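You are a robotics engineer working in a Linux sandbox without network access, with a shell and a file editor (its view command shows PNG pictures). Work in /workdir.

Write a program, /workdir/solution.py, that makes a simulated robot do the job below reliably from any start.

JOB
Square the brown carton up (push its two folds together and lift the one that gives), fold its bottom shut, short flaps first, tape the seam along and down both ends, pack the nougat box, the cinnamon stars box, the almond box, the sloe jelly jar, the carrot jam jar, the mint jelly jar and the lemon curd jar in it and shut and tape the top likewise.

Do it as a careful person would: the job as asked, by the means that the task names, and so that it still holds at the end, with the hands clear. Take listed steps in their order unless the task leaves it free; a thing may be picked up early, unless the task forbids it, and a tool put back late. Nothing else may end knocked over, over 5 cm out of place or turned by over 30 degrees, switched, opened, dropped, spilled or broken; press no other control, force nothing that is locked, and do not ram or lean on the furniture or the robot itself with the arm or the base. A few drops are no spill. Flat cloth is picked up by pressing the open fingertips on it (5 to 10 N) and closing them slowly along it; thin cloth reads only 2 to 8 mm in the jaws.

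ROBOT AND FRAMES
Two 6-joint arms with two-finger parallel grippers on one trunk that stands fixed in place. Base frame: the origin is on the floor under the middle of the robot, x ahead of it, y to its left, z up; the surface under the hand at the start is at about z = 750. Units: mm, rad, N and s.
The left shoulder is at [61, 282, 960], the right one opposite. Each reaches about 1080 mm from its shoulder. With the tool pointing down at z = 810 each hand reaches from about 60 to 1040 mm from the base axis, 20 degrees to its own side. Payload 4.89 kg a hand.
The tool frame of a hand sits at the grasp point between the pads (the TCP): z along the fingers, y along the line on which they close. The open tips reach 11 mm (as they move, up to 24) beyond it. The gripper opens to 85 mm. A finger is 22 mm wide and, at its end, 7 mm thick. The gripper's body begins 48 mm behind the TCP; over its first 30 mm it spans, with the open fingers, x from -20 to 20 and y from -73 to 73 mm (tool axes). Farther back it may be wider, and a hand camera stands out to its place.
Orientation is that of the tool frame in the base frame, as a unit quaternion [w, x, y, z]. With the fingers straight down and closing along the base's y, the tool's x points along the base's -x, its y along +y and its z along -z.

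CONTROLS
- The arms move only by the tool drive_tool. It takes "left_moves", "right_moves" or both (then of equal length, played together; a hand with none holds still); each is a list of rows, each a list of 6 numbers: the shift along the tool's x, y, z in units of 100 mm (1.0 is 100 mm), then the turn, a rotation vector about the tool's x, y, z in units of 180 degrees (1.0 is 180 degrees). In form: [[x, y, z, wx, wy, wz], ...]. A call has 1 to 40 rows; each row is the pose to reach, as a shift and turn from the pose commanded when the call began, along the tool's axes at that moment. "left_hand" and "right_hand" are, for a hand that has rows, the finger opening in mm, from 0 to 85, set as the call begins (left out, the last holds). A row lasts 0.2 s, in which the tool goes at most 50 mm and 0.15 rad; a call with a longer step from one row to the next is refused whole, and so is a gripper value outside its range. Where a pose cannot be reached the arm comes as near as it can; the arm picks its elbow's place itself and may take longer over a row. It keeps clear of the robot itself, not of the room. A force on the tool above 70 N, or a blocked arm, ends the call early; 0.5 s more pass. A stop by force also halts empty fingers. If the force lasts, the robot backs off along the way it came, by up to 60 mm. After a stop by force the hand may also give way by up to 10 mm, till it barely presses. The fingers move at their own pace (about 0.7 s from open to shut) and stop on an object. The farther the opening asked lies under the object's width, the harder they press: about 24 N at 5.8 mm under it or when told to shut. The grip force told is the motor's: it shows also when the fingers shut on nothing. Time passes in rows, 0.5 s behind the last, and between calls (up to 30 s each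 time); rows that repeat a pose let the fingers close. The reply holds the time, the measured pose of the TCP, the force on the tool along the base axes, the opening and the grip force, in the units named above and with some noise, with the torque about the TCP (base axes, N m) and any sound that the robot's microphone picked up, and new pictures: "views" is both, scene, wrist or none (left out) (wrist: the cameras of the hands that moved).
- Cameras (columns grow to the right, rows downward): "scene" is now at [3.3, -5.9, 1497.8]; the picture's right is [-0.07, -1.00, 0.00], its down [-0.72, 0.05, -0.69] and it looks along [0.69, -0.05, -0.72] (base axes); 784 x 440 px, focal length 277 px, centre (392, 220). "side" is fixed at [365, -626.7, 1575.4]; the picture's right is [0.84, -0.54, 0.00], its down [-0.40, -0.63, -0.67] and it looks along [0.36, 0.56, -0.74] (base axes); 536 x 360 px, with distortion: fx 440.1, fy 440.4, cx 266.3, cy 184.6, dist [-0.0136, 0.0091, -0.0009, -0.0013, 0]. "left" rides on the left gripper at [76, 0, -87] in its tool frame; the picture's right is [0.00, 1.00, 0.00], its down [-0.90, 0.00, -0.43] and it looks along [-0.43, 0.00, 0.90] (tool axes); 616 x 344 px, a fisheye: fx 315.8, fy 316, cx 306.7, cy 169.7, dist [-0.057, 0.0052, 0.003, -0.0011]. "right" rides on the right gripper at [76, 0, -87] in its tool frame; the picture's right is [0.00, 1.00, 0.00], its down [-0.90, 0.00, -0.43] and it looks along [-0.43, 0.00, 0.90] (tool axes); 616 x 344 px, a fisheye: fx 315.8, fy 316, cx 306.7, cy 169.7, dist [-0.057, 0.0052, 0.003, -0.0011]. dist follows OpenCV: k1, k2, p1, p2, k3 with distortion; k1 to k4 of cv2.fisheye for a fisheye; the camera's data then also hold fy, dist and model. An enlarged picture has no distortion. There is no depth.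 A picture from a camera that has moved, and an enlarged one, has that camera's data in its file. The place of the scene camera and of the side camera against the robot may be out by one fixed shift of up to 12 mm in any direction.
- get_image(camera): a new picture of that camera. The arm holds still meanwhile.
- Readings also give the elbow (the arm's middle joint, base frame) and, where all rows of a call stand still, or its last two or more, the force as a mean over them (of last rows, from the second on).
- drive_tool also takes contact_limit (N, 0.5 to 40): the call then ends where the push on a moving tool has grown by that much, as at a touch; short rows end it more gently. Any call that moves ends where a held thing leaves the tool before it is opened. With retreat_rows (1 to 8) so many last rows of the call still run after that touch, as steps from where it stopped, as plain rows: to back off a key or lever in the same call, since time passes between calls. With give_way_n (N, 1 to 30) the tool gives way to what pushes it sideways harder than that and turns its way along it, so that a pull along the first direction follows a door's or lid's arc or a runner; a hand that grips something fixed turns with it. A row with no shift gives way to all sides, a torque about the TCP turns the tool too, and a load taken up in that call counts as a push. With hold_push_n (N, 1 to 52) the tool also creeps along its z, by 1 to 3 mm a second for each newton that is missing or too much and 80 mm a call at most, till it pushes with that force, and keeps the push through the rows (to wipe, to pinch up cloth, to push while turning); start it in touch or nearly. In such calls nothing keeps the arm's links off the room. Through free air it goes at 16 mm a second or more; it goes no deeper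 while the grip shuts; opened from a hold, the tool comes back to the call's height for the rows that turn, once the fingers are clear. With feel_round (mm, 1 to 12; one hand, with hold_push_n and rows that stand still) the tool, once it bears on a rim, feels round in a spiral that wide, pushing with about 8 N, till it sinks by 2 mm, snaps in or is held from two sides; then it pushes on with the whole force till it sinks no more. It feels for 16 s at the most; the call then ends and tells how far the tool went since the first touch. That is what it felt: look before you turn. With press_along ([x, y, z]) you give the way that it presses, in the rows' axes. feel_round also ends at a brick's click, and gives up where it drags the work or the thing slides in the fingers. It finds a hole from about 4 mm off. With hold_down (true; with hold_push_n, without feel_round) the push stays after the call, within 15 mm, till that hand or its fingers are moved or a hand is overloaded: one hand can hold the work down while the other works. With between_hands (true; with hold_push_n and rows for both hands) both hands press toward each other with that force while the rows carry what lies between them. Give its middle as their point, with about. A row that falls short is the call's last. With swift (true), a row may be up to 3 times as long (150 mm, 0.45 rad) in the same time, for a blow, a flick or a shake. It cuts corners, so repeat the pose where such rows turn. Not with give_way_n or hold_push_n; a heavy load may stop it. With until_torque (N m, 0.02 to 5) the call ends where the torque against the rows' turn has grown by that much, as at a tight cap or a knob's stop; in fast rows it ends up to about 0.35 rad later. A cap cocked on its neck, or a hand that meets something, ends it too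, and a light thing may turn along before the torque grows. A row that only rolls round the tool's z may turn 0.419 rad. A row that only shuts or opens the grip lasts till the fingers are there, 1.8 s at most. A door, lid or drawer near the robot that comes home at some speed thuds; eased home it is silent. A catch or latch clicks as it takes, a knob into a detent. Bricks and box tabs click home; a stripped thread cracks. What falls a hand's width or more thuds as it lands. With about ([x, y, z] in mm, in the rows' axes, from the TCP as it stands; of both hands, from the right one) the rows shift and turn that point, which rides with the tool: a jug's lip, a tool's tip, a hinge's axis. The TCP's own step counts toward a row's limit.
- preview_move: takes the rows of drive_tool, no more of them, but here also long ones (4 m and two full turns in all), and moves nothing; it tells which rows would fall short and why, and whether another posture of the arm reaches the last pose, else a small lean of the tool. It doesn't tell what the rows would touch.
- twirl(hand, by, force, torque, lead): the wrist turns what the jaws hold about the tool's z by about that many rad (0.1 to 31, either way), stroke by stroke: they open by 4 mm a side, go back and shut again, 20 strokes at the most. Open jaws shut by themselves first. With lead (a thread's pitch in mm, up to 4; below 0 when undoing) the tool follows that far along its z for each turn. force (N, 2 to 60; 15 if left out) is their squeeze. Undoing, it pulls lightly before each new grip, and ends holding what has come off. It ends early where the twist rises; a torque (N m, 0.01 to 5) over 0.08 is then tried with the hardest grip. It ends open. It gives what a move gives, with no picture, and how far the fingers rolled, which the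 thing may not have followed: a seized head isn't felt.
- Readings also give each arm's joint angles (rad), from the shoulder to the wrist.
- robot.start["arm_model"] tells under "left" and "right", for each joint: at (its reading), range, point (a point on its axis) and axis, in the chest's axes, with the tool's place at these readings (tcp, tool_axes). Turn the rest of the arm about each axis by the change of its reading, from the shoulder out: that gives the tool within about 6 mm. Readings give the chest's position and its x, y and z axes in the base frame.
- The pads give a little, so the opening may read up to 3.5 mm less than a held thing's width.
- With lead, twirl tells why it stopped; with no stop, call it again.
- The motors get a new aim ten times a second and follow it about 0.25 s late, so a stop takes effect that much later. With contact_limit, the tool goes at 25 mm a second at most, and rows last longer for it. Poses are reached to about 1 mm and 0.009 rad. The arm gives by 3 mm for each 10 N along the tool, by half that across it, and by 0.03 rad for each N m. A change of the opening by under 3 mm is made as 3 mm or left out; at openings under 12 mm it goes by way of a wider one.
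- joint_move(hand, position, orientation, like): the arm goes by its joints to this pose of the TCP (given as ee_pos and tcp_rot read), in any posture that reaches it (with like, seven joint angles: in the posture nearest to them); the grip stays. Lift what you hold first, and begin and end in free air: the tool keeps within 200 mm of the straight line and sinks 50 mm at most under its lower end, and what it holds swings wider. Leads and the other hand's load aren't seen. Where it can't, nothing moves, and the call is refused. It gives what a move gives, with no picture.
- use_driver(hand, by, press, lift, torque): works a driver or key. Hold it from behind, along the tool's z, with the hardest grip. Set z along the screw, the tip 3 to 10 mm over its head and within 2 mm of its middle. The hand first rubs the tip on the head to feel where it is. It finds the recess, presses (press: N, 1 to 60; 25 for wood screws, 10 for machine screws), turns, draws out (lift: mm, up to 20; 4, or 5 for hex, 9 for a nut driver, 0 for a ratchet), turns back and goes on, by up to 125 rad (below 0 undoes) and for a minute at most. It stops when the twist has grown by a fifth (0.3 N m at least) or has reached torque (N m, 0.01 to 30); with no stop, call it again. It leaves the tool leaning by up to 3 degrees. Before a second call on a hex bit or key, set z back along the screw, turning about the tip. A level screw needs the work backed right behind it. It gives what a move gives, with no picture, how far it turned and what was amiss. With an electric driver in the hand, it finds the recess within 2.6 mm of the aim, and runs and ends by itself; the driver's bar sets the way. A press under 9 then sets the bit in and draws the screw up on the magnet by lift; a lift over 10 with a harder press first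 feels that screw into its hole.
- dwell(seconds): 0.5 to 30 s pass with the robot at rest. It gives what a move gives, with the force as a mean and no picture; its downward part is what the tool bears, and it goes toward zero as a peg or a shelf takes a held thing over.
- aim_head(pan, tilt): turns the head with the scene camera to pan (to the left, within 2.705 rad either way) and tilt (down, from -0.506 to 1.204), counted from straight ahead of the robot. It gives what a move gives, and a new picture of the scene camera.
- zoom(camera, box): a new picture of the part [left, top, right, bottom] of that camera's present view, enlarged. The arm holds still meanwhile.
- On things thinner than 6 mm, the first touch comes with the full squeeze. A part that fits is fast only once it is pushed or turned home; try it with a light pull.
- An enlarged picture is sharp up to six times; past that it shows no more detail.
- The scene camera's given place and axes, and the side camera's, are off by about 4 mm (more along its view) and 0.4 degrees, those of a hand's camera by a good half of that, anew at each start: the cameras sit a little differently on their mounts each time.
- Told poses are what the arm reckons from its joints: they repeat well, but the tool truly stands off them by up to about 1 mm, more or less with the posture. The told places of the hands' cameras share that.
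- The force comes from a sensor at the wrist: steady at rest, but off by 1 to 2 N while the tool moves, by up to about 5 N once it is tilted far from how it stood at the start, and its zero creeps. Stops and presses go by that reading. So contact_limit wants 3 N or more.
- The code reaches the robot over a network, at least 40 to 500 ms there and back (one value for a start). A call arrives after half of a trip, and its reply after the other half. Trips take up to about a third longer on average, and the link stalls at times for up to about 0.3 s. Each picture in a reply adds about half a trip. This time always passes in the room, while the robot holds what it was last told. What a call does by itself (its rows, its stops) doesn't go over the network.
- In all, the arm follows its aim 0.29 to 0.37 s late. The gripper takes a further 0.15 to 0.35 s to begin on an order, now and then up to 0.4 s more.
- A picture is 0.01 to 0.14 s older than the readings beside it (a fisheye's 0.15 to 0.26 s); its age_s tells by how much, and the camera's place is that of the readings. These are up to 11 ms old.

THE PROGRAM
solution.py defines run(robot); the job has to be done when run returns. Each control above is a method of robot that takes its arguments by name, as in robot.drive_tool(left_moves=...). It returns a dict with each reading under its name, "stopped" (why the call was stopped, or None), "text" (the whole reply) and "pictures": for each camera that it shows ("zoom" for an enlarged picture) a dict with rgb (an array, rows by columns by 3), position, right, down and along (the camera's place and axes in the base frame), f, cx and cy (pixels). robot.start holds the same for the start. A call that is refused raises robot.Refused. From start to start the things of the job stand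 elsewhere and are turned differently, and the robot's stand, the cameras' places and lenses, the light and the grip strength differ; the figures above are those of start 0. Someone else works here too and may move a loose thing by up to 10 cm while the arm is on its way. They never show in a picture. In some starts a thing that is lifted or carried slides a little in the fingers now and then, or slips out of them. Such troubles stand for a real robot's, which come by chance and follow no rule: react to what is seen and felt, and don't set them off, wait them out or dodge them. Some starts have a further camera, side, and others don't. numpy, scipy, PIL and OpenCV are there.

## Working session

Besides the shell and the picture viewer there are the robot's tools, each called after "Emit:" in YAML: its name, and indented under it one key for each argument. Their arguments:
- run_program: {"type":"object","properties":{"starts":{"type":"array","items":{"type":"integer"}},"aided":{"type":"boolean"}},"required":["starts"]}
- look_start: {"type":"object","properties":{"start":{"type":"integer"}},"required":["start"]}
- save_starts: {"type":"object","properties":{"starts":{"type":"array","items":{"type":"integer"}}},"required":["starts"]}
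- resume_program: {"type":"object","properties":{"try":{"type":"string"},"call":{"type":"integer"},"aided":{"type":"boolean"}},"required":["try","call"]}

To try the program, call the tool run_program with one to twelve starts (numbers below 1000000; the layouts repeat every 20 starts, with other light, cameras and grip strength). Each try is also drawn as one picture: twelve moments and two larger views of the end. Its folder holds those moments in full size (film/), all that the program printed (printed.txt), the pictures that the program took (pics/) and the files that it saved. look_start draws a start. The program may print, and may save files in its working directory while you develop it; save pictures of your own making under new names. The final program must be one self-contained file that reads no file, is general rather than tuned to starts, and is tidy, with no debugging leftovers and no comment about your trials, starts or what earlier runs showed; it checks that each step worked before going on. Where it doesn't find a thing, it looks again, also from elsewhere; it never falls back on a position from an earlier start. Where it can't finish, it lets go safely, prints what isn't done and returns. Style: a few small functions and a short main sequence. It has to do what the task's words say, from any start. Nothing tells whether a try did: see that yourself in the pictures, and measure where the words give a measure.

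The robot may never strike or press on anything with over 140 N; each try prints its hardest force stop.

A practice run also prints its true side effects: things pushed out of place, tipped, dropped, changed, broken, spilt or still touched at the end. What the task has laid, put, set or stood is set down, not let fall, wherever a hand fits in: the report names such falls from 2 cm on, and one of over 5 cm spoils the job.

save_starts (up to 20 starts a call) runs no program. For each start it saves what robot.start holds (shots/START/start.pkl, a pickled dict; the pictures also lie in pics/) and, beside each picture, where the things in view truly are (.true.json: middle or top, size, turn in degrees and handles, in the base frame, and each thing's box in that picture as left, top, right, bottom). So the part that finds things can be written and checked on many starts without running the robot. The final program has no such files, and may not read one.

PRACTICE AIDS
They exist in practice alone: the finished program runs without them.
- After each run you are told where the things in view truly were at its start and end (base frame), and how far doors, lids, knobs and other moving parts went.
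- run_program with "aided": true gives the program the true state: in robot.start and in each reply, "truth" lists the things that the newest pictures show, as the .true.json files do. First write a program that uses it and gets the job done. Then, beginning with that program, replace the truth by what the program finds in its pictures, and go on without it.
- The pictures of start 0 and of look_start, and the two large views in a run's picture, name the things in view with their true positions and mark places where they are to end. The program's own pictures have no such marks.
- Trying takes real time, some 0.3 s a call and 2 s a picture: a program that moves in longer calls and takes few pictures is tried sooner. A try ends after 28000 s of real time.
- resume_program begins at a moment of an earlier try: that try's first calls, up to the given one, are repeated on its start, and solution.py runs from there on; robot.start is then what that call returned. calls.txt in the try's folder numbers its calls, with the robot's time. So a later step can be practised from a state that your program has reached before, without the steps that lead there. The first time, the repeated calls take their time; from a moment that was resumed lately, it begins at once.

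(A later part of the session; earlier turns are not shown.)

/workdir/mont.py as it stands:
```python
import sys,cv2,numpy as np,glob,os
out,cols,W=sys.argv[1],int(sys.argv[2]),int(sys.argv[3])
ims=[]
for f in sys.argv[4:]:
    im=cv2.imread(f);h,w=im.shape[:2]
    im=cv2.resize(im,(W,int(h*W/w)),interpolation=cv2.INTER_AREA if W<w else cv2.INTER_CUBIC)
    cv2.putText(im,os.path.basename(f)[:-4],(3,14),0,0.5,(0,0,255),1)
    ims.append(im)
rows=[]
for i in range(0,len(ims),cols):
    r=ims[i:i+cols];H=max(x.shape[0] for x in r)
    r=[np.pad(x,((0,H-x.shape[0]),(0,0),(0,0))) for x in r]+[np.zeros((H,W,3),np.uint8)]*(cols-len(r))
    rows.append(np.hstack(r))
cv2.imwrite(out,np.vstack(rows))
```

Emit:
run_program:
  starts: [3,2]
  aided: true

```text
start 3: the program ran to its end; ended at 40 s after 23 calls; force stops 0; side effects: none; picture: runs/010_start3/film.png
truly, at the start (base frame, mm): brown carton middle [555.0, 137.0, 764.0], turned -90.0 degrees; nougat box middle [554.0, -358.0, 792.0], turned 146.0 degrees; brown carton inside top [513.0, 137.0, 838.0], turned -90.0 degrees; cinnamon stars box middle [653.0, -330.0, 792.0], turned -90.0 degrees; almond box middle [715.0, -362.0, 792.0], turned 73.0 degrees; sloe jelly jar middle [574.0, 397.0, 794.0], turned 143.0 degrees; carrot jam jar middle [469.0, 359.0, 794.0], turned 117.0 degrees; mint jelly jar middle [706.0, 366.0, 794.0], turned 158.0 degrees; lemon curd jar middle [692.0, 292.0, 794.0], turned -84.0 degrees; red tape gun middle [558.0, -204.0, 791.0], turned 3.0 degrees; brown carton back wall middle [555.0, -8.0, 773.0], turned to 178.0 degrees (shut 90.0, open 0.0); brown carton back bottom flap middle [470.0, -7.0, 773.0], turned to 0.0 degrees (shut 90.0, open 0.0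); brown carton back top flap middle [640.0, -8.0, 773.0], turned to 0.0 degrees (shut 90.0, open 0.0); brown carton left top flap middle [636.0, 170.0, 770.0], turned to 0.0 degrees (shut 90.0, open 0.0); parcel work board middle [565.0, 20.0, 756.0], turned -90.0 degrees; brown carton left wall middle [555.0, 170.0, 770.0], turned to 2.0 degrees (shut 90.0, open 0.0)
truly, at the end (base frame, mm): brown carton middle [454.0, 41.0, 883.0], turned -88.0 degrees; nougat box middle [554.0, -358.0, 792.0], turned 146.0 degrees; brown carton inside top [528.0, 43.0, 926.0], turned -88.0 degrees; cinnamon stars box middle [653.0, -330.0, 792.0], turned -90.0 degrees; almond box middle [715.0, -362.0, 792.0], turned 73.0 degrees; sloe jelly jar middle [574.0, 397.0, 794.0], turned 143.0 degrees; carrot jam jar middle [469.0, 359.0, 794.0], turned 117.0 degrees; mint jelly jar middle [706.0, 366.0, 794.0], turned 158.0 degrees; lemon curd jar middle [692.0, 292.0, 794.0], turned -84.0 degrees; brown carton left bottom flap middle [524.0, 138.0, 965.0], turned to 1.2 degrees (shut 90.0, open 0.0); brown carton right bottom flap middle [531.0, -74.0, 965.0], turned to 1.2 degrees (shut 90.0, open 0.0); brown carton front bottom flap middle [453.0, 41.0, 969.0], turned to -1.5 degrees (shut 90.0, open 0.0); brown carton back bottom flap middle [601.0, 24.0, 969.0], turned to -0.3 degrees (shut 90.0, open 0.0); brown carton left wall middle [524.0, 139.0, 883.0], turned to 81.3 degrees (shut 90.0, open 0.0); brown carton right wall middle [531.0, -75.0, 883.0], turned to 81.3 degrees (shut 90.0, open 0.0); brown carton back wall middle [601.0, 24.0, 883.0], turned to 98.7 degrees (shut 90.0, open 0.0)
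truly, parts that move: brown carton back wall turns from 90 (shut) to 0 (open) degrees: 178 at the start, 53.4 to 178 on the way, 98.7 at the end; brown carton back bottom flap turns from 90 (shut) to 0 (open) degrees: 0 at the start, -0.3 to 0.1 on the way, -0.3 at the end; brown carton back top flap turns from 90 (shut) to 0 (open) degrees: 0 at the start, 0 to 0 on the way, 0 at the end; brown carton left top flap turns from 90 (shut) to 0 (open) degrees: 0 at the start, 0 to 0 on the way, 0 at the end; brown carton left wall turns from 90 (shut) to 0 (open) degrees: 2 at the start, 2 to 126.6 on the way, 81.3 at the end; brown carton left bottom flap turns from 90 (shut) to 0 (open) degrees: 0 at the start, -0.6 to 1.6 on the way, 1.2 at the end; brown carton front bottom flap turns from 90 (shut) to 0 (open) degrees: -0 at the start, -2.8 to -0 on the way, -1.5 at the end; brown carton right bottom flap turns from 90 (shut) to 0 (open) degrees: -0 at the start, -0 to 7.7 on the way, 1.2 at the end
2.3] w0.0 g22.9 | R [535.5, -123.1, 788.3] F[-1.9, -34.6, 4.6] w0.0 g23.5 |
92 t=12.1 w=113 L [535.7, 204.7, 790.6] F[0.4, 0.0, -0.9] w0.0 g23.0 | R [534.9, -27.0, 930.9] F[-1.2, -0.3, 0.8] w0.0 g22.7 |
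      carton[555, 79, 769] y-90 t3 carton inside[513, 75, 843] y-90 t lw=94[555, 186, 849] Kw=86
rel t=14.8 w=134 L [535.7, 204.6, 790.5] F[0.3, -1.0, 0.0] w0.0 g26.3 | R [534.8, -167.7, 867.9] F[-0.8, 0.1, 0.5] w0.0 g26.3 |
      carton[555, 79, 764] y-90 t0 carton inside[513, 79, 838] y-90 t lw=36[555, 126, 810] Kw=144
35.9 [555.          20.27198107 808.51199586]
pre t=22.1 w=162 L [414.0, 82.2, 841.9] F[-3.1, 5.0, -2.1] w60.3 g0.0 | R [412.8, -109.3, 828.9] F[1.5, -3.2, 1.5] w60.0 g0.0 |
in t=23.7 w=172 L [456.3, 116.4, 817.4] F[-3.4, 4.9, -1.9] w60.3 g0.1 | R [454.5, -74.2, 803.1] F[0.3, -4.2, 2.3] w60.0 g0.1 |
pinched t=26.1 w=193 L [456.4, 117.1, 817.5] F[-3.4, 8.1, -1.3] w3.6 g28.5 | R [454.6, -75.4, 803.1] F[1.1, -6.7, 1.6] w3.6 g28.2 |
      carton[563, 81, 765] y-88 t1 carton inside[521, 81, 840] y-88 t lbf=-1[480, 127, 811] rbf=1[487, -85, 811] fbf=0[478, 78, 765] Kbf=-0[481, -38, 857] lw=36[561, 129, 811] Kw=144[567, -35, 856]
up t=30.4 w=236 L [536.4, 129.6, 1012.2] F[-0.1, 6.9, -1.1] w3.6 g28.8 | R [510.8, -77.5, 1015.7] F[-0.2, -5.8, -0.9] w3.9 g28.5 |
      carton[449, 26, 904] y-89 t91 carton inside[525, 27, 945] y-89 t lbf=-0[524, 131, 987] rbf=6[528, -79, 980] lw=89[522, 133, 906] fbf=0[451, 24, 989] Kbf=-0[600, 24, 986] Kw=91[598, 26, 901] ltf=0[520, 135, 825]
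over t=33.1 w=261 L [532.5, 138.8, 996.5] F[0.3, 11.3, -1.3] w3.9 g28.6 | R [515.8, -86.4, 1001.4] F[-0.6, -10.6, -0.4] w4.5 g29.3 |
      carton[465, -19, 890] y-88 t93 carton inside[542, -17, 928] y-88 t rbf=8 fbf=-3 lw=127[518, 133, 891] rw=127 Kw=53
     torque [-0.53, -0.66, 0.01] []
     torque [0.65, 0.68, -0.47] []
down t=35.9 w=288 L [537.6, 129.0, 989.4] F[1.6, 4.5, 16.8] w4.5 g28.5 | R [511.7, -78.7, 998.3] F[-0.4, -6.3, 31.3] w3.9 g28.5 |
      carton[453, 19, 883] y-89 t90 carton inside[527, 21, 925] y-89 t lbf=2 rbf=5 lw=92[525, 131, 883] rw=92 fbf=-2 Kw=88
     torque [-0.88, 0.22, 0.75] []
     torque [0.4, 0.25, 0.59] []
free t=39.7 w=307 L [537.0, 127.1, 1052.9] F[1.1, -0.2, -0.8] w50.1 g0.1 | R [510.8, -73.4, 1056.4] F[-2.0, 1.3, -1.5] w50.4 g0.1 |
      carton[454, 41, 883] y-88 t90 carton inside[528, 43, 926] y-88 t lbf=1[524, 138, 965] rbf=1[531, -74, 965] fbf=-2[453, 41, 969] Kbf=-0[601, 24, 969] lw=81[524, 139, 883] Kw=99[601, 24, 883] ltf=0[524, 139, 802]

start 2: the program ran to its end; ended at 30 s after 16 calls; force stops 0; side effects: pc gun is still touched; picture: runs/010_start2/film.png
truly, at the start (base frame, mm): nougat box middle [518.0, -278.0, 792.0], turned 94.0 degrees; brown carton inside top [513.0, 187.0, 838.0], turned -90.0 degrees; cinnamon stars box middle [722.0, -316.0, 792.0], turned 164.0 degrees; almond box middle [582.0, -311.0, 792.0], turned 52.0 degrees; sloe jelly jar middle [634.0, 432.0, 794.0], turned -26.0 degrees; carrot jam jar middle [461.0, 399.0, 794.0], turned 116.0 degrees; mint jelly jar middle [572.0, 333.0, 794.0], turned -60.0 degrees; lemon curd jar middle [726.0, 327.0, 794.0], turned 147.0 degrees; brown carton left bottom flap middle [474.0, 220.0, 770.0], turned to 0.0 degrees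 (shut 90.0, open 0.0); red tape gun middle [559.0, -154.0, 791.0], turned 3.0 degrees; brown carton left wall middle [555.0, 220.0, 770.0], turned to 2.0 degrees (shut 90.0, open 0.0); brown carton front bottom flap middle [470.0, 187.0, 764.0], turned to -0.0 degrees (shut 90.0, open 0.0); brown carton left top flap middle [636.0, 220.0, 770.0], turned to 0.0 degrees (shut 90.0, open 0.0); brown carton back wall middle [555.0, 43.0, 773.0], turned to 178.0 degrees (shut 90.0, open 0.0); brown carton front top flap middle [640.0, 187.0, 764.0], turned to -0.0 degrees (shut 90.0, open 0.0); brown carton back bottom flap middle [470.0, 43.0, 773.0], turned to 0.0 degrees (shut 90.0, open 0.0)
truly, at the end (base frame, mm): brown carton middle [555.0, 187.0, 764.0], turned -90.0 degrees; nougat box middle [518.0, -278.0, 792.0], turned 94.0 degrees; brown carton inside top [513.0, 187.0, 838.0], turned -90.0 degrees; cinnamon stars box middle [722.0, -316.0, 792.0], turned 164.0 degrees; almond box middle [582.0, -311.0, 792.0], turned 52.0 degrees; sloe jelly jar middle [634.0, 432.0, 794.0], turned -26.0 degrees; carrot jam jar middle [461.0, 399.0, 794.0], turned 116.0 degrees; mint jelly jar middle [572.0, 333.0, 794.0], turned -60.0 degrees; lemon curd jar middle [726.0, 327.0, 794.0], turned 147.0 degrees; red tape gun middle [400.0, 219.0, 947.0], turned -1.0 degrees; brown carton left bottom flap middle [474.0, 220.0, 770.0], turned to 0.4 degrees (shut 90.0, open 0.0); brown carton front bottom flap middle [470.0, 187.0, 764.0], turned to 0.0 degrees (shut 90.0, open 0.0); brown carton back bottom flap middle [470.0, 43.0, 773.0], turned to 0.0 degrees (shut 90.0, open 0.0); brown carton left wall middle [555.0, 220.0, 770.0], turned to 2.0 degrees (shut 90.0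, open 0.0); brown carton back wall middle [555.0, 43.0, 773.0], turned to 178.0 degrees (shut 90.0, open 0.0); parcel work board middle [565.0, 70.0, 756.0], turned -90.0 degrees
truly, parts that move: brown carton left bottom flap turns from 90 (shut) to 0 (open) degrees: 0 at the start, 0 to 0.4 on the way, 0.4 at the end; brown carton left wall turns from 90 (shut) to 0 (open) degrees: 2 at the start, 2 to 2 on the way, 2 at the end; brown carton front bottom flap turns from 90 (shut) to 0 (open) degrees: -0 at the start, -0 to -0 on the way, 0 at the end; brown carton left top flap turns from 90 (shut) to 0 (open) degrees: 0 at the start, 0 to 0 on the way, 0 at the end; brown carton back wall turns from 90 (shut) to 0 (open) degrees: 178 at the start, 178 to 178 on the way, 178 at the end; brown carton front top flap turns from 90 (shut) to 0 (open) degrees: -0 at the start, -0 to 0.1 on the way, 0.1 at the end; brown carton back bottom flap turns from 90 (shut) to 0 (open) degrees: 0 at the start, 0 to 0 on the way, 0 at the end; brown carton back top flap turns from 90 (shut) to 0 (open) degrees: 0 at the start, 0 to 0 on the way, 0 at the end
upright t=12.9 w=73 L [499.8, 500.5, 1099.7] F[-0.6, 0.1, 0.4] w85.3 g0.0 | R [483.5, 220.1, 1016.5] F[-2.3, 1.8, -6.3] w22.1 g28.2 |
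touch t=15.0 w=86 L [499.7, 500.4, 1099.8] F[-0.4, 0.0, 0.1] w85.3 g0.1 | R [483.5, 219.6, 989.7] F[-2.9, 2.3, 2.1] w22.1 g28.5 |
     torque [0.06, -0.59, -0.33] []
roll t=17.3 w=101 L [499.7, 500.4, 1099.8] F[-0.6, 0.2, 0.0] w85.3 g0.0 | R [463.8, 219.6, 989.1] F[-0.9, 1.8, 1.2] w22.1 g28.6 |
     torque [0.17, -0.86, -0.23] []
touch t=19.1 w=113 L [499.5, 500.4, 1099.9] F[-0.7, 0.1, 0.3] w85.3 g0.1 | R [463.1, 219.7, 988.7] F[-3.0, 1.9, 6.7] w22.1 g28.5 |
     torque [0.15, -0.9, -0.23] []
roll t=21.7 w=130 L [499.7, 500.4, 1099.8] F[-0.5, 0.0, 0.0] w85.3 g0.1 | R [419.3, 219.6, 987.0] F[-0.4, 2.1, 3.5] w22.1 g28.5 |
     torque [0.13, -1.3, -0.25] []
roll t=24.9 w=154 L [499.7, 500.4, 1099.8] F[-0.5, -0.1, 0.2] w85.3 g0.1 | R [354.2, 219.6, 968.6] F[-0.7, 2.2, 1.0] w22.1 g29.0 |
     torque [0.14, -1.17, -0.28] []
up t=28.4 w=185 L [499.8, 500.4, 1099.7] F[-0.7, -0.1, 0.2] w85.3 g0.1 | R [334.2, 219.6, 999.9] F[-1.8, 1.2, -7.0] w22.1 g28.3 |
      carton[555, 187, 764] y-90 t0 carton inside[513, 187, 838] y-90 t red tape gun[400, 219, 947] y-1.0 t89 h[[327.0, 220.0, 1008.0]] lbf=0[474, 220, 770] fbf=0[470, 187, 764] Kbf=0[470, 43, 773] lw=2[555, 220, 770] Kw=178[555, 43, 773]
     torque [0.27, -0.05, -0.31] []
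```

```bash
cd /workdir; for d in $(ls -d runs/* | tail -2); do head -8 $d/printed.txt | cut -c1-260; done;  python3 mont.py v/a.png 3 536 runs/010_start3/pics/0[1-9]*side.png runs/010_start2/pics/*zoom.png
```

```text
upright t=12.9 w=73 L [499.8, 500.5, 1099.7] F[-0.6, 0.1, 0.4] w85.3 g0.0 | R [483.5, 220.1, 1016.5] F[-2.3, 1.8, -6.3] w22.1 g28.2 |
touch t=15.0 w=86 L [499.7, 500.4, 1099.8] F[-0.4, 0.0, 0.1] w85.3 g0.1 | R [483.5, 219.6, 989.7] F[-2.9, 2.3, 2.1] w22.1 g28.5 |
     torque [0.06, -0.59, -0.33] []
roll t=17.3 w=101 L [499.7, 500.4, 1099.8] F[-0.6, 0.2, 0.0] w85.3 g0.0 | R [463.8, 219.6, 989.1] F[-0.9, 1.8, 1.2] w22.1 g28.6 |
     torque [0.17, -0.86, -0.23] []
touch t=19.1 w=113 L [499.5, 500.4, 1099.9] F[-0.7, 0.1, 0.3] w85.3 g0.1 | R [463.1, 219.7, 988.7] F[-3.0, 1.9, 6.7] w22.1 g28.5 |
     torque [0.15, -0.9, -0.23] []
roll t=21.7 w=130 L [499.7, 500.4, 1099.8] F[-0.5, 0.0, 0.0] w85.3 g0.1 | R [419.3, 219.6, 987.0] F[-0.4, 2.1, 3.5] w22.1 g28.5 |
pressed t=6.2 w=41 L [535.7, 252.3, 788.5] F[-1.0, 34.4, 2.3] w0.0 g22.9 | R [535.5, -123.1, 788.3] F[-1.9, -34.6, 4.6] w0.0 g23.5 |
92 t=12.1 w=113 L [535.7, 204.7, 790.6] F[0.4, 0.0, -0.9] w0.0 g23.0 | R [534.9, -27.0, 930.9] F[-1.2, -0.3, 0.8] w0.0 g22.7 |
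      carton[555, 79, 769] y-90 t3 carton inside[513, 75, 843] y-90 t lw=94[555, 186, 849] Kw=86
rel t=14.8 w=134 L [535.7, 204.6, 790.5] F[0.3, -1.0, 0.0] w0.0 g26.3 | R [534.8, -167.7, 867.9] F[-0.8, 0.1, 0.5] w0.0 g26.3 |
      carton[555, 79, 764] y-90 t0 carton inside[513, 79, 838] y-90 t lw=36[555, 126, 810] Kw=144
35.9 [555.          20.27198107 808.51199586]
pre t=22.1 w=162 L [414.0, 82.2, 841.9] F[-3.1, 5.0, -2.1] w60.3 g0.0 | R [412.8, -109.3, 828.9] F[1.5, -3.2, 1.5] w60.0 g0.0 |
in t=23.7 w=172 L [456.3, 116.4, 817.4] F[-3.4, 4.9, -1.9] w60.3 g0.1 | R [454.5, -74.2, 803.1] F[0.3, -4.2, 2.3] w60.0 g0.1 |
```

View /workdir/v/a.png

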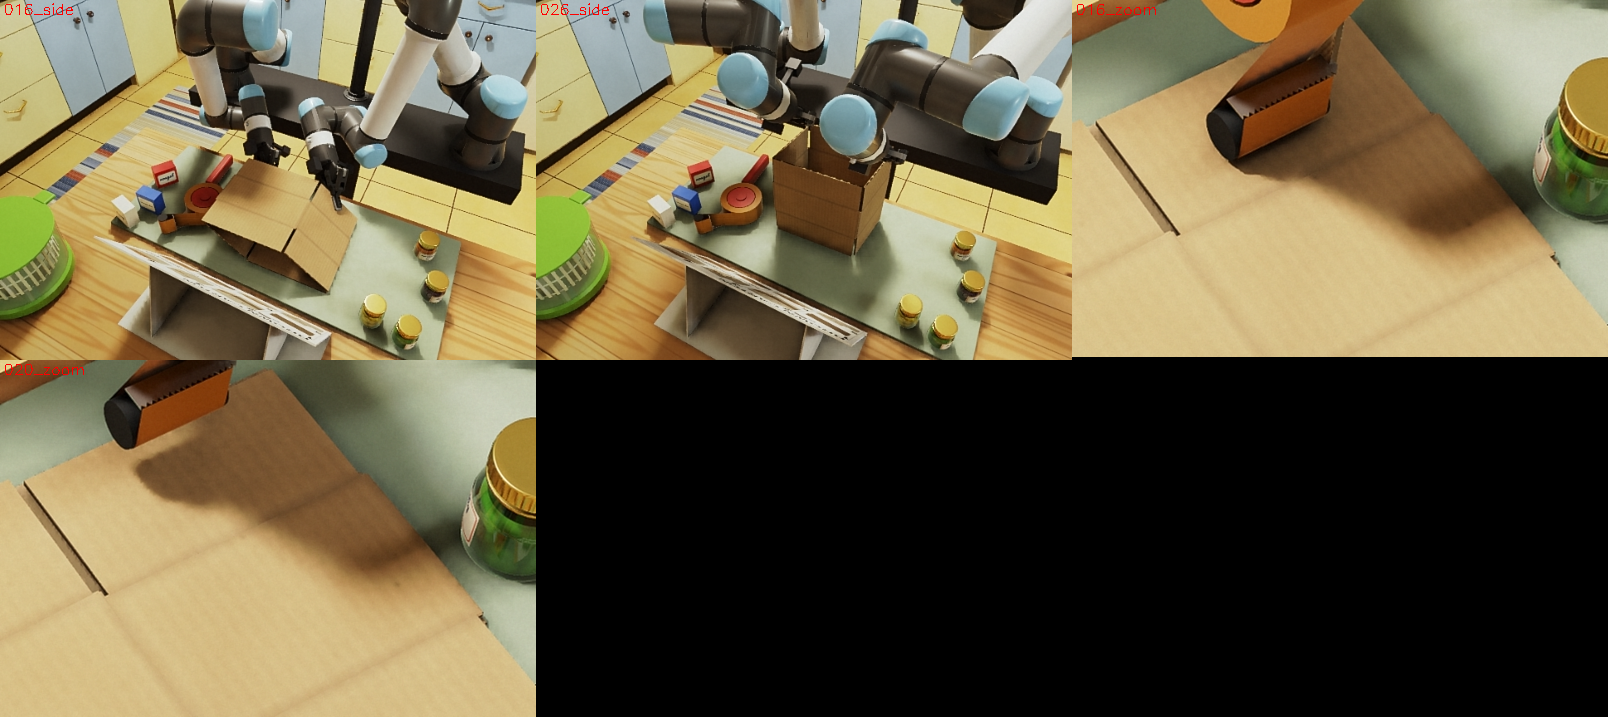

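```bash
cd /workdir && ls && ls dev runs && cat mk.sh && cat dev/base.py && cat dev/sq.py && cat dev/e1.py
```

```text
__pycache__
dev
fake.py
mk.sh
mont.py
off.py
pics
runs
shots
solution.py
start0
v
dev:
base.py
e1.py
kin.py
sq.py

runs:
002_start0
003_start0
004_start0
005_start3
006_start3
007_start3
008_start3
009_start0
009_start2
009_start3
010_start2
010_start3
#!/bin/bash
cd /workdir; cat "${@/#/dev/}" > solution.py; python3 -m py_compile solution.py
import numpy as np, cv2, json
from scipy.spatial.transform import Rotation as Rot
def q2R(q): return Rot.from_quat([q[1],q[2],q[3],q[0]]).as_matrix()
def R2q(R):
    q=Rot.from_matrix(R).as_quat(); return [q[3],q[0],q[1],q[2]]
def rx(a): return Rot.from_euler('x',a,degrees=True).as_matrix()
def ry(a): return Rot.from_euler('y',a,degrees=True).as_matrix()
def rz(a): return Rot.from_euler('z',a,degrees=True).as_matrix()
DOWN=np.diag([-1.,1,-1])
def V(*a): return np.array(a,float)
class Bot:
    def __init__(s,robot):
        s.r=robot; s.last=robot.start; s.cmd={}
        for h in('left','right'): s.sync(h)
    def pose(s,h): return np.array(s.last[h+'_ee_pos'],float),q2R(s.last[h+'_tcp_rot'])
    def sync(s,h): s.cmd[h]=s.pose(h)
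    def force(s,h): return np.array(s.last[h+'_ft_force'],float)
    def rows(s,paths,grip=None,**kw):
        a={}
        for h,P in paths.items():
            p0,R0=s.cmd[h]
            a[h+'_moves']=[list(map(float,np.r_[R0.T@(p-p0)/100,Rot.from_matrix(R0.T@R).as_rotvec()/np.pi])) for p,R in P]
            if grip and h in grip: a[h+'_hand']=float(grip[h])
        s.last=s.r.drive_tool(**a,**kw)
        for h,P in paths.items():
            if s.last['stopped']: s.sync(h)
            else: s.cmd[h]=P[-1]
        if s.last['stopped']: print('STOP',s.last['stopped'])
        return s.last
    def go(s,step=45,turn=.14,grip=None,opt={},hold=0,**T):
        n=1;D={}
        for h,t in T.items():
            p0,R0=s.cmd[h]; p,R=t
            p=p0 if p is None else np.array(p,float); R=R0 if R is None else R
            w=Rot.from_matrix(R0.T@R).as_rotvec()
            n=max(n,int(np.ceil(np.linalg.norm(p-p0)/step)),int(np.ceil(np.linalg.norm(w)/turn)))
            D[h]=(p0,R0,p,w)
        P={h:[(p0+(p-p0)*k/n,R0@Rot.from_rotvec(w*k/n).as_matrix()) for k in list(range(1,n+1))+[n]*hold] for h,(p0,R0,p,w) in D.items()}
        return s.play(P,grip,**opt)
    def play(s,P,grip=None,**opt):
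        n=len(next(iter(P.values())))
        for i in range(0,n,40):
            r=s.rows({h:v[i:i+40] for h,v in P.items()},grip if i==0 else None,**opt)
            if r['stopped']: break
        return r
    def show(s,tag=''):
        l=s.last
        print(tag,'t=%.1f w=%.0f'%(l['time'],time.time()-T0),*[f"{h[0].upper()} {l[h+'_ee_pos']} F{l[h+'_ft_force']} w{l[h+'_gripper_width']} g{l[h+'_grasp_force']} |" for h in('left','right')])
    def pic(s,cam): return s.r.get_image(camera=cam)
def truth(r): return {t['name']:t for t in (r['truth']['things'] if isinstance(r['truth'],dict) else r['truth'])}
def look_R(along,up=(0,0,1)):
    "tool rotation so that the wrist camera looks along `along` with picture up near `up`"
    a=np.array(along,float);a/=np.linalg.norm(a)
    d=-np.array(up,float);d-=a*(a@d);d/=np.linalg.norm(d)
    r=np.cross(d,a)
    C=np.array([[0,1,0],[-.9026,0,-.4305],[-.4305,0,.9026]]).T
    return np.array([r,d,a]).T@C.T
def cam_pose(eye,at,up=(0,0,1)):
    eye=np.array(eye,float);R=look_R(np.array(at)-eye,up)
    R=Rot.from_matrix(R).as_matrix()
    return eye-R@V(76,0,-87),R
def project(c,P):
    P=np.atleast_2d(np.array(P,float))-np.array(c['position'])
    x,y,z=P@np.array(c['right']),P@np.array(c['down']),P@np.array(c['along'])
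    if c.get('model')=='fisheye':
        r=np.hypot(x,y)+1e-9;t=np.arctan2(r,z);k=c['dist']
        s=t*(1+k[0]*t**2+k[1]*t**4+k[2]*t**6+k[3]*t**8)/r
        u,v=x*s,y*s
    else: u,v=x/z,y/z
    return np.c_[c['cx']+c['f']*u,c['cy']+c.get('fy',c['f'])*v]
def ray(c,uv):
    uv=np.atleast_2d(np.array(uv,float))
    x=(uv[:,0]-c['cx'])/c['f'];y=(uv[:,1]-c['cy'])/c.get('fy',c['f']);z=np.ones_like(x)
    if c.get('model')=='fisheye':
        r=np.hypot(x,y)+1e-9;t=r.copy();k=c['dist']
        for _ in range(12): t=r/(1+k[0]*t**2+k[1]*t**4+k[2]*t**6+k[3]*t**8)
        x,y,z=x/r*np.sin(t),y/r*np.sin(t),np.cos(t)
    d=np.c_[x,y,z]@np.array([c['right'],c['down'],c['along']])
    return d/np.linalg.norm(d,axis=1)[:,None]
def onz(c,uv,z):
    d=ray(c,uv);o=np.array(c['position']);return o+d*((z-o[2])/d[:,2])[:,None]
def zoom_at(b,cam,P,half):
    "zoom on point P, half = half width in mm"
    c=b.pic(cam)['pictures'][cam];H,W=c['rgb'].shape[:2]
    u,v=project(c,P)[0];r=half*c['f']/np.linalg.norm(np.array(P)-c['position'])
    rv=r if cam in('left','right') else r*H/W
    box=[int(max(0,u-r)),int(max(0,v-rv)),int(min(W,u+r)),int(min(H,v+rv))]
    try: return b.r.zoom(camera=cam,box=box)['pictures']['zoom']
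    except Exception as e: print('zoom failed',box,e)
KN={}
def st(b,tag='',views='scene',full=False):
    "print the true carton state"
    r=b.r.get_image(camera=views);T=truth(r);KN.update(T)
    b.show(tag)
    s=''
    for n,t in T.items():
        if n.startswith('brown carton'):
            m=''.join(w[0] for w in n.split()[2:]) if 'wall' in n or 'flap' in n else n[6:]
            if 'back' in n: m='K'+m[1:]
            if 'now' in t: s+=(f" {m}={t['now']:.0f}" if full or abs(t['now'])>.9 else '')+(f"{[int(x) for x in t['centre']]}" if full or m=='lw' else '')
            else: s+=f" {m}{[int(x) for x in t.get('centre',t.get('top'))]} y{t['yaw']:.0f} t{t.get('tilt','')}"
        elif 'tape' in n and full: s+=f" {n}{[int(x) for x in t['centre']]} y{t.get('yaw')} t{t.get('tilt')} h{t.get('handles')}"
    print('    ',s)
    return T
import time
T0=time.time()
def offset(robot): return V(*truth(robot.start)['brown carton inside']['top'])-V(613,137,838)
def gun_grasp(beta,back,flip):
    "tool pose in the gun frame (origin roller centre)"
    R=ry(-beta)@DOWN
    if flip: R=R@rz(180)
    return V(-back,33.3,0),R
def gun_R(alpha):
    "gun upright, travelling to -X, handle alpha above the surface"
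    a=np.radians(alpha);x=V(np.cos(a),0,-np.sin(a));z=V(0,-1,0)
    return np.array([x,np.cross(z,x),z]).T
def mul(A,B): return A[0]+A[1]@B[0],A[1]@B[1]
def inv(A): return -A[1].T@A[0],A[1].T
def tq(b,h='right'): print('     torque',b.last[h+'_ft_torque'],[l for l in b.last['text'].split('\n') if 'sound' in l.lower() or 'heard' in l.lower()])
def square(b,X,yB,amax):
    RR=rz(90)@DOWN;RL=rz(-90)@DOWN
    def Ay(a): return yB+145*np.cos(np.radians(min(a,55)))
    def Rp(a,sq,yA=None):
        t=np.radians(a);R=rx(-np.interp(a,[0,8,25,50,90,115],[0,0,15,25,38,45]))@RR
        y=(Ay(a) if yA is None else yA)-145*np.cos(t)
        return V(X,y-2*np.sin(t)+sq,766+145*np.sin(t)+(2 if a>60 else 0))-R@V(-11,0,14),R
    def Lp(a,sq,yA=None):
        t=np.radians(a);tau=np.interp(a,[0,55,90],[0,0,26]);R=rx(-tau)@RL
        h=22*np.sin(np.radians(tau))-2
        y=Ay(a)+210
        y+=4*np.sin(t) if a<70 else 4/np.sin(t)-h/np.tan(t)
        return V(X,y-sq,766+h)-R@V(-11,0,24),R
    r0,l0=Rp(2,-4)[0],Lp(2,-4)[0]
    b.go(right=(r0+V(0,0,140),RR),left=(l0+V(0,0,140),RL),grip={'left':0,'right':0})
    Z=(100,55,25,8,2,0)
    P={'right':[(V(r0[0],r0[1],788+z),RR) for z in Z],'left':[(V(l0[0],l0[1],788+z),RL) for z in Z]}
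    for s in(0,4,8,11,11): P['right'].append((V(X,yB-11+s,788),RR));P['left'].append(Lp(2,s))
    b.play(P);b.show('pressed')
    sq=lambda a:np.interp(a,[0,6,14,30],[11,10,5,0])
    A=[3.7,4.3,5,6,7,8,10,12,14,17,21,25,30]+list(np.linspace(36,amax,int((amax-36)/6)+2))+[amax]
    b.play({'right':[Rp(x,sq(x)) for x in A],'left':[Lp(x,sq(x)) for x in A]})
    st(b,amax)
    yA=Ay(amax)
    A=np.arange(amax-7,30,-7)
    b.play({'right':[Rp(x,-2*i,yA) for i,x in enumerate(A)]})
    return st(b,'rel')
def pinch(c,a,side,s,turn=np.eye(3),pitch=45):
    "hand pose on a short bottom flap; c tube centre, turn: rotation from the lying attitude"
    t=np.radians(a);d=V(0,-np.cos(t),np.sin(t));n=V(0,np.sin(t),np.cos(t));p=np.radians(pitch)
    z=np.cos(p)*V(1,0,0)-np.sin(p)*d;x=-np.sin(p)*V(1,0,0)-np.cos(p)*d
    return c+turn@(V(-99,105*side,0)+d*(s-72.5)+n*2*side),turn@np.array([x,np.cross(z,x),z]).T
def expB(b,o,beta,back):
    G0=(V(802,-247,791)+o,rz(3));g=gun_grasp(beta,back,0);P=mul(G0,g)
    b.go(right=(P[0]-P[1][:,2]*100,P[1]),left=(V(500,500,1100),None),grip={'right':50})
    b.go(right=P,step=25,hold=1)
    b.go(right=P,grip={'right':0},hold=3)
    b.go(right=(P[0]+V(0,0,120),None),step=30)
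    up=lambda x,z,a:mul((V(x,170,z)+o,gun_R(a)),g)
    b.go(right=up(665,810,60),hold=1);b.show('upright')
    b.go(right=up(665,779,60),step=8,hold=2);b.show('touch');tq(b)
    b.go(right=up(645,779,60),step=5,hold=2);b.show('roll');tq(b)
    b.go(right=up(645,775,60),step=2,hold=2);b.show('touch');tq(b)
    b.go(right=up(600,775,60),step=8,hold=2);b.show('roll');tq(b)
    b.go(right=up(570,775,50),step=8,hold=2);b.show('roll');tq(b)
    zoom_at(b,'side',V(620,170,780)+o,120)
    b.go(right=up(550,810,50),step=8,hold=2);st(b,'up',full=True);tq(b)
    zoom_at(b,'side',V(620,170,780)+o,120)
def run(robot):
    b=Bot(robot);o=offset(robot);o[2]=0
    if o[1]>20: return expB(b,o,45,220)
    T=square(b,635+o[0],-113+o[1],92)
    a=KN['brown carton left wall']['now'];ins=KN['brown carton inside']['top']
    c=V(ins[0]+42,ins[1]-72.5*np.cos(np.radians(a)),766+72.5*np.sin(np.radians(a)))
    print(a,c)
    H={'left':1,'right':-1};S={'left':85,'right':60}
    b.go(left=(b.cmd['left'][0]+V(-20,50,50),None),right=(b.cmd['right'][0]+V(-20,-20,80),None))
    P={h:pinch(c,a,H[h],S[h]) for h in H}
    b.go(left=(V(P['left'][0][0]-70,b.cmd['left'][0][1],930),rz(-45)@ry(-30)@DOWN),right=(V(P['right'][0][0]-70,P['right'][0][1],970),ry(-30)@rz(45)@DOWN),grip={'left':60,'right':60})
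    b.go(**{h:(P[h][0]-P[h][1][:,2]*60,P[h][1]) for h in H});b.show('pre')
    b.go(**P,step=20);b.show('in')
    b.go(**P,grip={'left':0,'right':0},hold=2);st(b,'pinched',full=True)
    robot.get_image(camera='side')
    cu=V(c[0]-30,c[1],762+121+15)
    b.play({h:[pinch(c+(cu+V(0,0,15)-c)*min(1,k/8),a+(90-a)*k/14,H[h],S[h],ry(90*max(0,k-2)/12)) for k in range(1,15)] for h in H})
    st(b,'up',full=True)
    b.play({h:[pinch(cu,x,H[h],S[h],ry(90)) for x in(97,104,111,118,125,130,130,130)] for h in H})
    st(b,'over');tq(b);tq(b,'left')
    b.play({h:[pinch(cu-V(0,0,min(14,k*3)),x,H[h],S[h],ry(90)) for k,x in enumerate((123,116,109,102,95,90,90,90))] for h in H})
    st(b,'down');tq(b);tq(b,'left')
    b.go(**{h:(None,None) for h in H},grip={'left':50,'right':50},hold=2)
    b.go(**{h:(b.cmd[h][0]+V(0,0,70),None) for h in H})
    st(b,'free',full=True)
    robot.get_image(camera='side')
```

```bash
cd /workdir && cat dev/kin.py && cat off.py && cat fake.py && cat mont.py && cat runs/010_start3/calls.txt && ls runs/010_start3 runs/010_start3/pics
```

```text
class Arm:
    def __init__(s,start,h):
        m=start['arm_model'][h]; idx=[0,1,3,4,5,6]
        s.at=np.array(m['at'])[idx]; s.rng=np.array(m['range'])[idx]
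        s.pt=np.array(m['point'])[idx]+np.array(start['chest position']); s.ax=np.array(m['axis'])[idx]
        s.ax/=np.linalg.norm(s.ax,axis=1)[:,None]
        s.tcp=np.array(m['tcp'])+np.array(start['chest position']); s.R=Rot.from_matrix(np.array(m['tool_axes']).T).as_matrix()
    def fk(s,q,full=False):
        R=np.eye(3);t=np.zeros(3);P=[];A=[]
        for i in range(6):
            P.append(R@s.pt[i]+t);A.append(R@s.ax[i])
            Q=cv2.Rodrigues(s.ax[i]*(q[i]-s.at[i]))[0]
            t=t+R@(s.pt[i]-Q@s.pt[i]);R=R@Q
        return (R@s.tcp+t,R@s.R,np.array(P),np.array(A)) if full else (R@s.tcp+t,R@s.R)
    def ik(s,p,R,q):
        q=np.array(q,float)
        for it in range(60):
            p1,R1,P,A=s.fk(q,True)
            e=np.r_[(p-p1)/300,Rot.from_matrix(R@R1.T).as_rotvec()]
            if np.linalg.norm(e)<1e-4: break
            J=np.c_[np.cross(A,p1-P)/300,A].T
            d=np.linalg.solve(J.T@J+1e-4*np.eye(6),J.T@e)
            q+=d*min(1,.3/np.abs(d).max())
        return q,np.linalg.norm(e)<1e-3
    def track(s,path,q):
        out=[]
        for p,R in path:
            q,ok=s.ik(p,R,q); out.append((q.copy(),ok and bool(np.all(q>s.rng[:,0])&np.all(q<s.rng[:,1]))))
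        return out
def interp(a,b,n=10):
    w=Rot.from_matrix(a[1].T@b[1]).as_rotvec()
    return [(a[0]+(np.array(b[0])-a[0])*k/n,a[1]@Rot.from_rotvec(w*k/n).as_matrix()) for k in range(1,n+1)]
import pickle
exec(open('/workdir/dev/base.py').read()); exec(open('/workdir/dev/kin.py').read())
np.set_printoptions(precision=2,suppress=True,linewidth=150)
S=pickle.load(open('/workdir/shots/0/start.pkl','rb'))
ARM={h:Arm(S,h) for h in('left','right')}
def chk(h,poses,verbose=True):
    a=ARM[h];q=a.at;cur=a.fk(q)
    for P in poses:
        P=(np.array(P[0],float),P[1])
        tr=a.track(interp(cur,P),q);q=tr[-1][0];cur=P
        if verbose: print(h,P[0],'ok' if all(t[1] for t in tr) else 'FAIL',q,'wrist',a.fk(q,True)[2][3:5].round().tolist())
    return q
def cam(f):
    c=json.load(open(f+'.json')); c['rgb']=cv2.imread(f+'.png')[:,:,::-1].copy(); return c
def tri(obs):
    A=np.zeros((3,3));bb=np.zeros(3);L=[]
    for c,uv in obs:
        d=ray(c,uv)[0];M=np.eye(3)-np.outer(d,d);A+=M;bb+=M@np.array(c['position']);L.append((M,np.array(c['position'])))
    p=np.linalg.solve(A,bb);return p,[round(np.linalg.norm(M@(p-o)),1) for M,o in L]
"kinematic dry run of solution.py: checks row limits and reach, no physics"
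import sys,pickle,json,runpy
exec(open('/workdir/off.py').read())
class Refused(Exception): pass
class Fake:
    Refused=Refused
    def __init__(s,n):
        s.start=pickle.load(open(f'/workdir/shots/{n}/start.pkl','rb'));T={}
        for c in('scene','left','right','side'):
            for t in json.load(open(f'/workdir/shots/{n}/pics/000_{c}.true.json'))['things']: T[t['name']]=t
        s.start['truth']=list(T.values());s.arm={h:Arm(s.start,h) for h in('left','right')}
        s.q={h:s.arm[h].at.copy() for h in s.arm};s.P={h:(np.array(s.start[h+'_ee_pos']),q2R(s.start[h+'_tcp_rot'])) for h in s.arm}
        s.t=0;s.n=0;s.w={h:85 for h in s.arm};s.hook=None
    def reply(s):
        r=dict(s.start);r['time']=s.t;s.n+=1
        for h in s.arm:
            r[h+'_ee_pos']=s.P[h][0].round(1).tolist();r[h+'_tcp_rot']=R2q(s.P[h][1]);r[h+'_gripper_width']=s.w[h]
            q=s.q[h];r[h+'_joint angles']=[q[0],q[1],0,*q[2:]]
        if s.hook: s.hook(s,r)
        return r
    def drive_tool(s,**k):
        P0=dict(s.P);n=len(k.get('left_moves') or k['right_moves']);assert n<=40;bad={};dmin=1e9;zmin=1e9
        lim=3 if k.get('swift') else 1
        for i in range(n):
            for h in s.arm:
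                if h+'_moves' not in k: continue
                m=np.array(k[h+'_moves'][i]);p=P0[h][0]+P0[h][1]@m[:3]*100;R=P0[h][1]@Rot.from_rotvec(m[3:]*np.pi).as_matrix()
                w=Rot.from_matrix(s.P[h][1].T@R).as_rotvec()
                if np.linalg.norm(p-s.P[h][0])>50*lim or (np.linalg.norm(w)>.15*lim and not(np.hypot(*w[:2])<1e-3 and abs(w[2])<.419)): print('  !! ROW TOO LONG call',s.n+1,h,i,np.linalg.norm(p-s.P[h][0]),np.linalg.norm(w))
                s.P[h]=(p,R);(q,ok),=s.arm[h].track([(p,R)],s.q[h]);s.q[h]=q
                if not ok or abs(np.sin(q[4]))<.25: bad[h]=(i,ok,q)
                s.w[h]=k.get(h+'_hand',s.w[h])
            L={}
            for h in s.arm:
                p,R,J,A=s.arm[h].fk(s.q[h],True);w3=J[5]-R[:,2]*100
                pts=[J[2],J[3],J[4],w3,p-R[:,2]*110]
                L[h]=np.vstack([np.linspace(a,c,6) for a,c in zip(pts,pts[1:])]);zmin=min(zmin,L[h][:,2].min())
            dmin=min(dmin,np.linalg.norm(L['left'][:,None]-L['right'][None],axis=2).min())
        if bad: print('  !! REACH call',s.n+1,bad)
        if dmin<125 or zmin<830: print('  !! near call',s.n+1,'arms %.0f low %.0f'%(dmin,zmin))
        s.t+=n*.2+.8;return s.reply()
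    def __getattr__(s,name):
        def f(**k): s.t+=k.get('seconds',.5);return s.reply()
        return f
if __name__=='__main__':
    F=Fake(int(sys.argv[1]))
    if len(sys.argv)>2: exec(sys.argv[2])
    runpy.run_path('/workdir/solution.py')['run'](F);print('time',F.t,'calls',F.n)
import sys,cv2,numpy as np,glob,os
out,cols,W=sys.argv[1],int(sys.argv[2]),int(sys.argv[3])
ims=[]
for f in sys.argv[4:]:
    im=cv2.imread(f);h,w=im.shape[:2]
    im=cv2.resize(im,(W,int(h*W/w)),interpolation=cv2.INTER_AREA if W<w else cv2.INTER_CUBIC)
    cv2.putText(im,os.path.basename(f)[:-4],(3,14),0,0.5,(0,0,255),1)
    ims.append(im)
rows=[]
for i in range(0,len(ims),cols):
    r=ims[i:i+cols];H=max(x.shape[0] for x in r)
    r=[np.pad(x,((0,H-x.shape[0]),(0,0),(0,0))) for x in r]+[np.zeros((H,W,3),np.uint8)]*(cols-len(r))
    rows.append(np.hstack(r))
cv2.imwrite(out,np.vstack(rows))
1 3.2 s drive_tool
2 6.2 s drive_tool
3 12.1 s drive_tool
4 12.3 s get_image
5 14.8 s drive_tool
6 15.0 s get_image
7 16.4 s drive_tool
8 18.8 s drive_tool
9 22.1 s drive_tool
10 23.7 s drive_tool
11 26.1 s drive_tool
12 26.3 s get_image
13 26.6 s get_image
14 30.4 s drive_tool
15 30.6 s get_image
16 33.1 s drive_tool
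17 33.3 s get_image
18 35.9 s drive_tool
19 36.1 s get_image
20 38.4 s drive_tool
21 39.7 s drive_tool
22 39.9 s get_image
23 40.2 s get_image
runs/010_start3:
calls.txt
film
film.png
pics
printed.txt
solution.py

runs/010_start3/pics:
000_left.json
000_left.png
000_right.json
000_right.png
000_scene.json
000_scene.png
000_side.json
000_side.png
006_scene.json
006_scene.png
008_scene.json
008_scene.png
015_scene.json
015_scene.png
016_side.json
016_side.png
018_scene.json
018_scene.png
020_scene.json
020_scene.png
022_scene.json
022_scene.png
025_scene.json
025_scene.png
026_side.json
026_side.png
```

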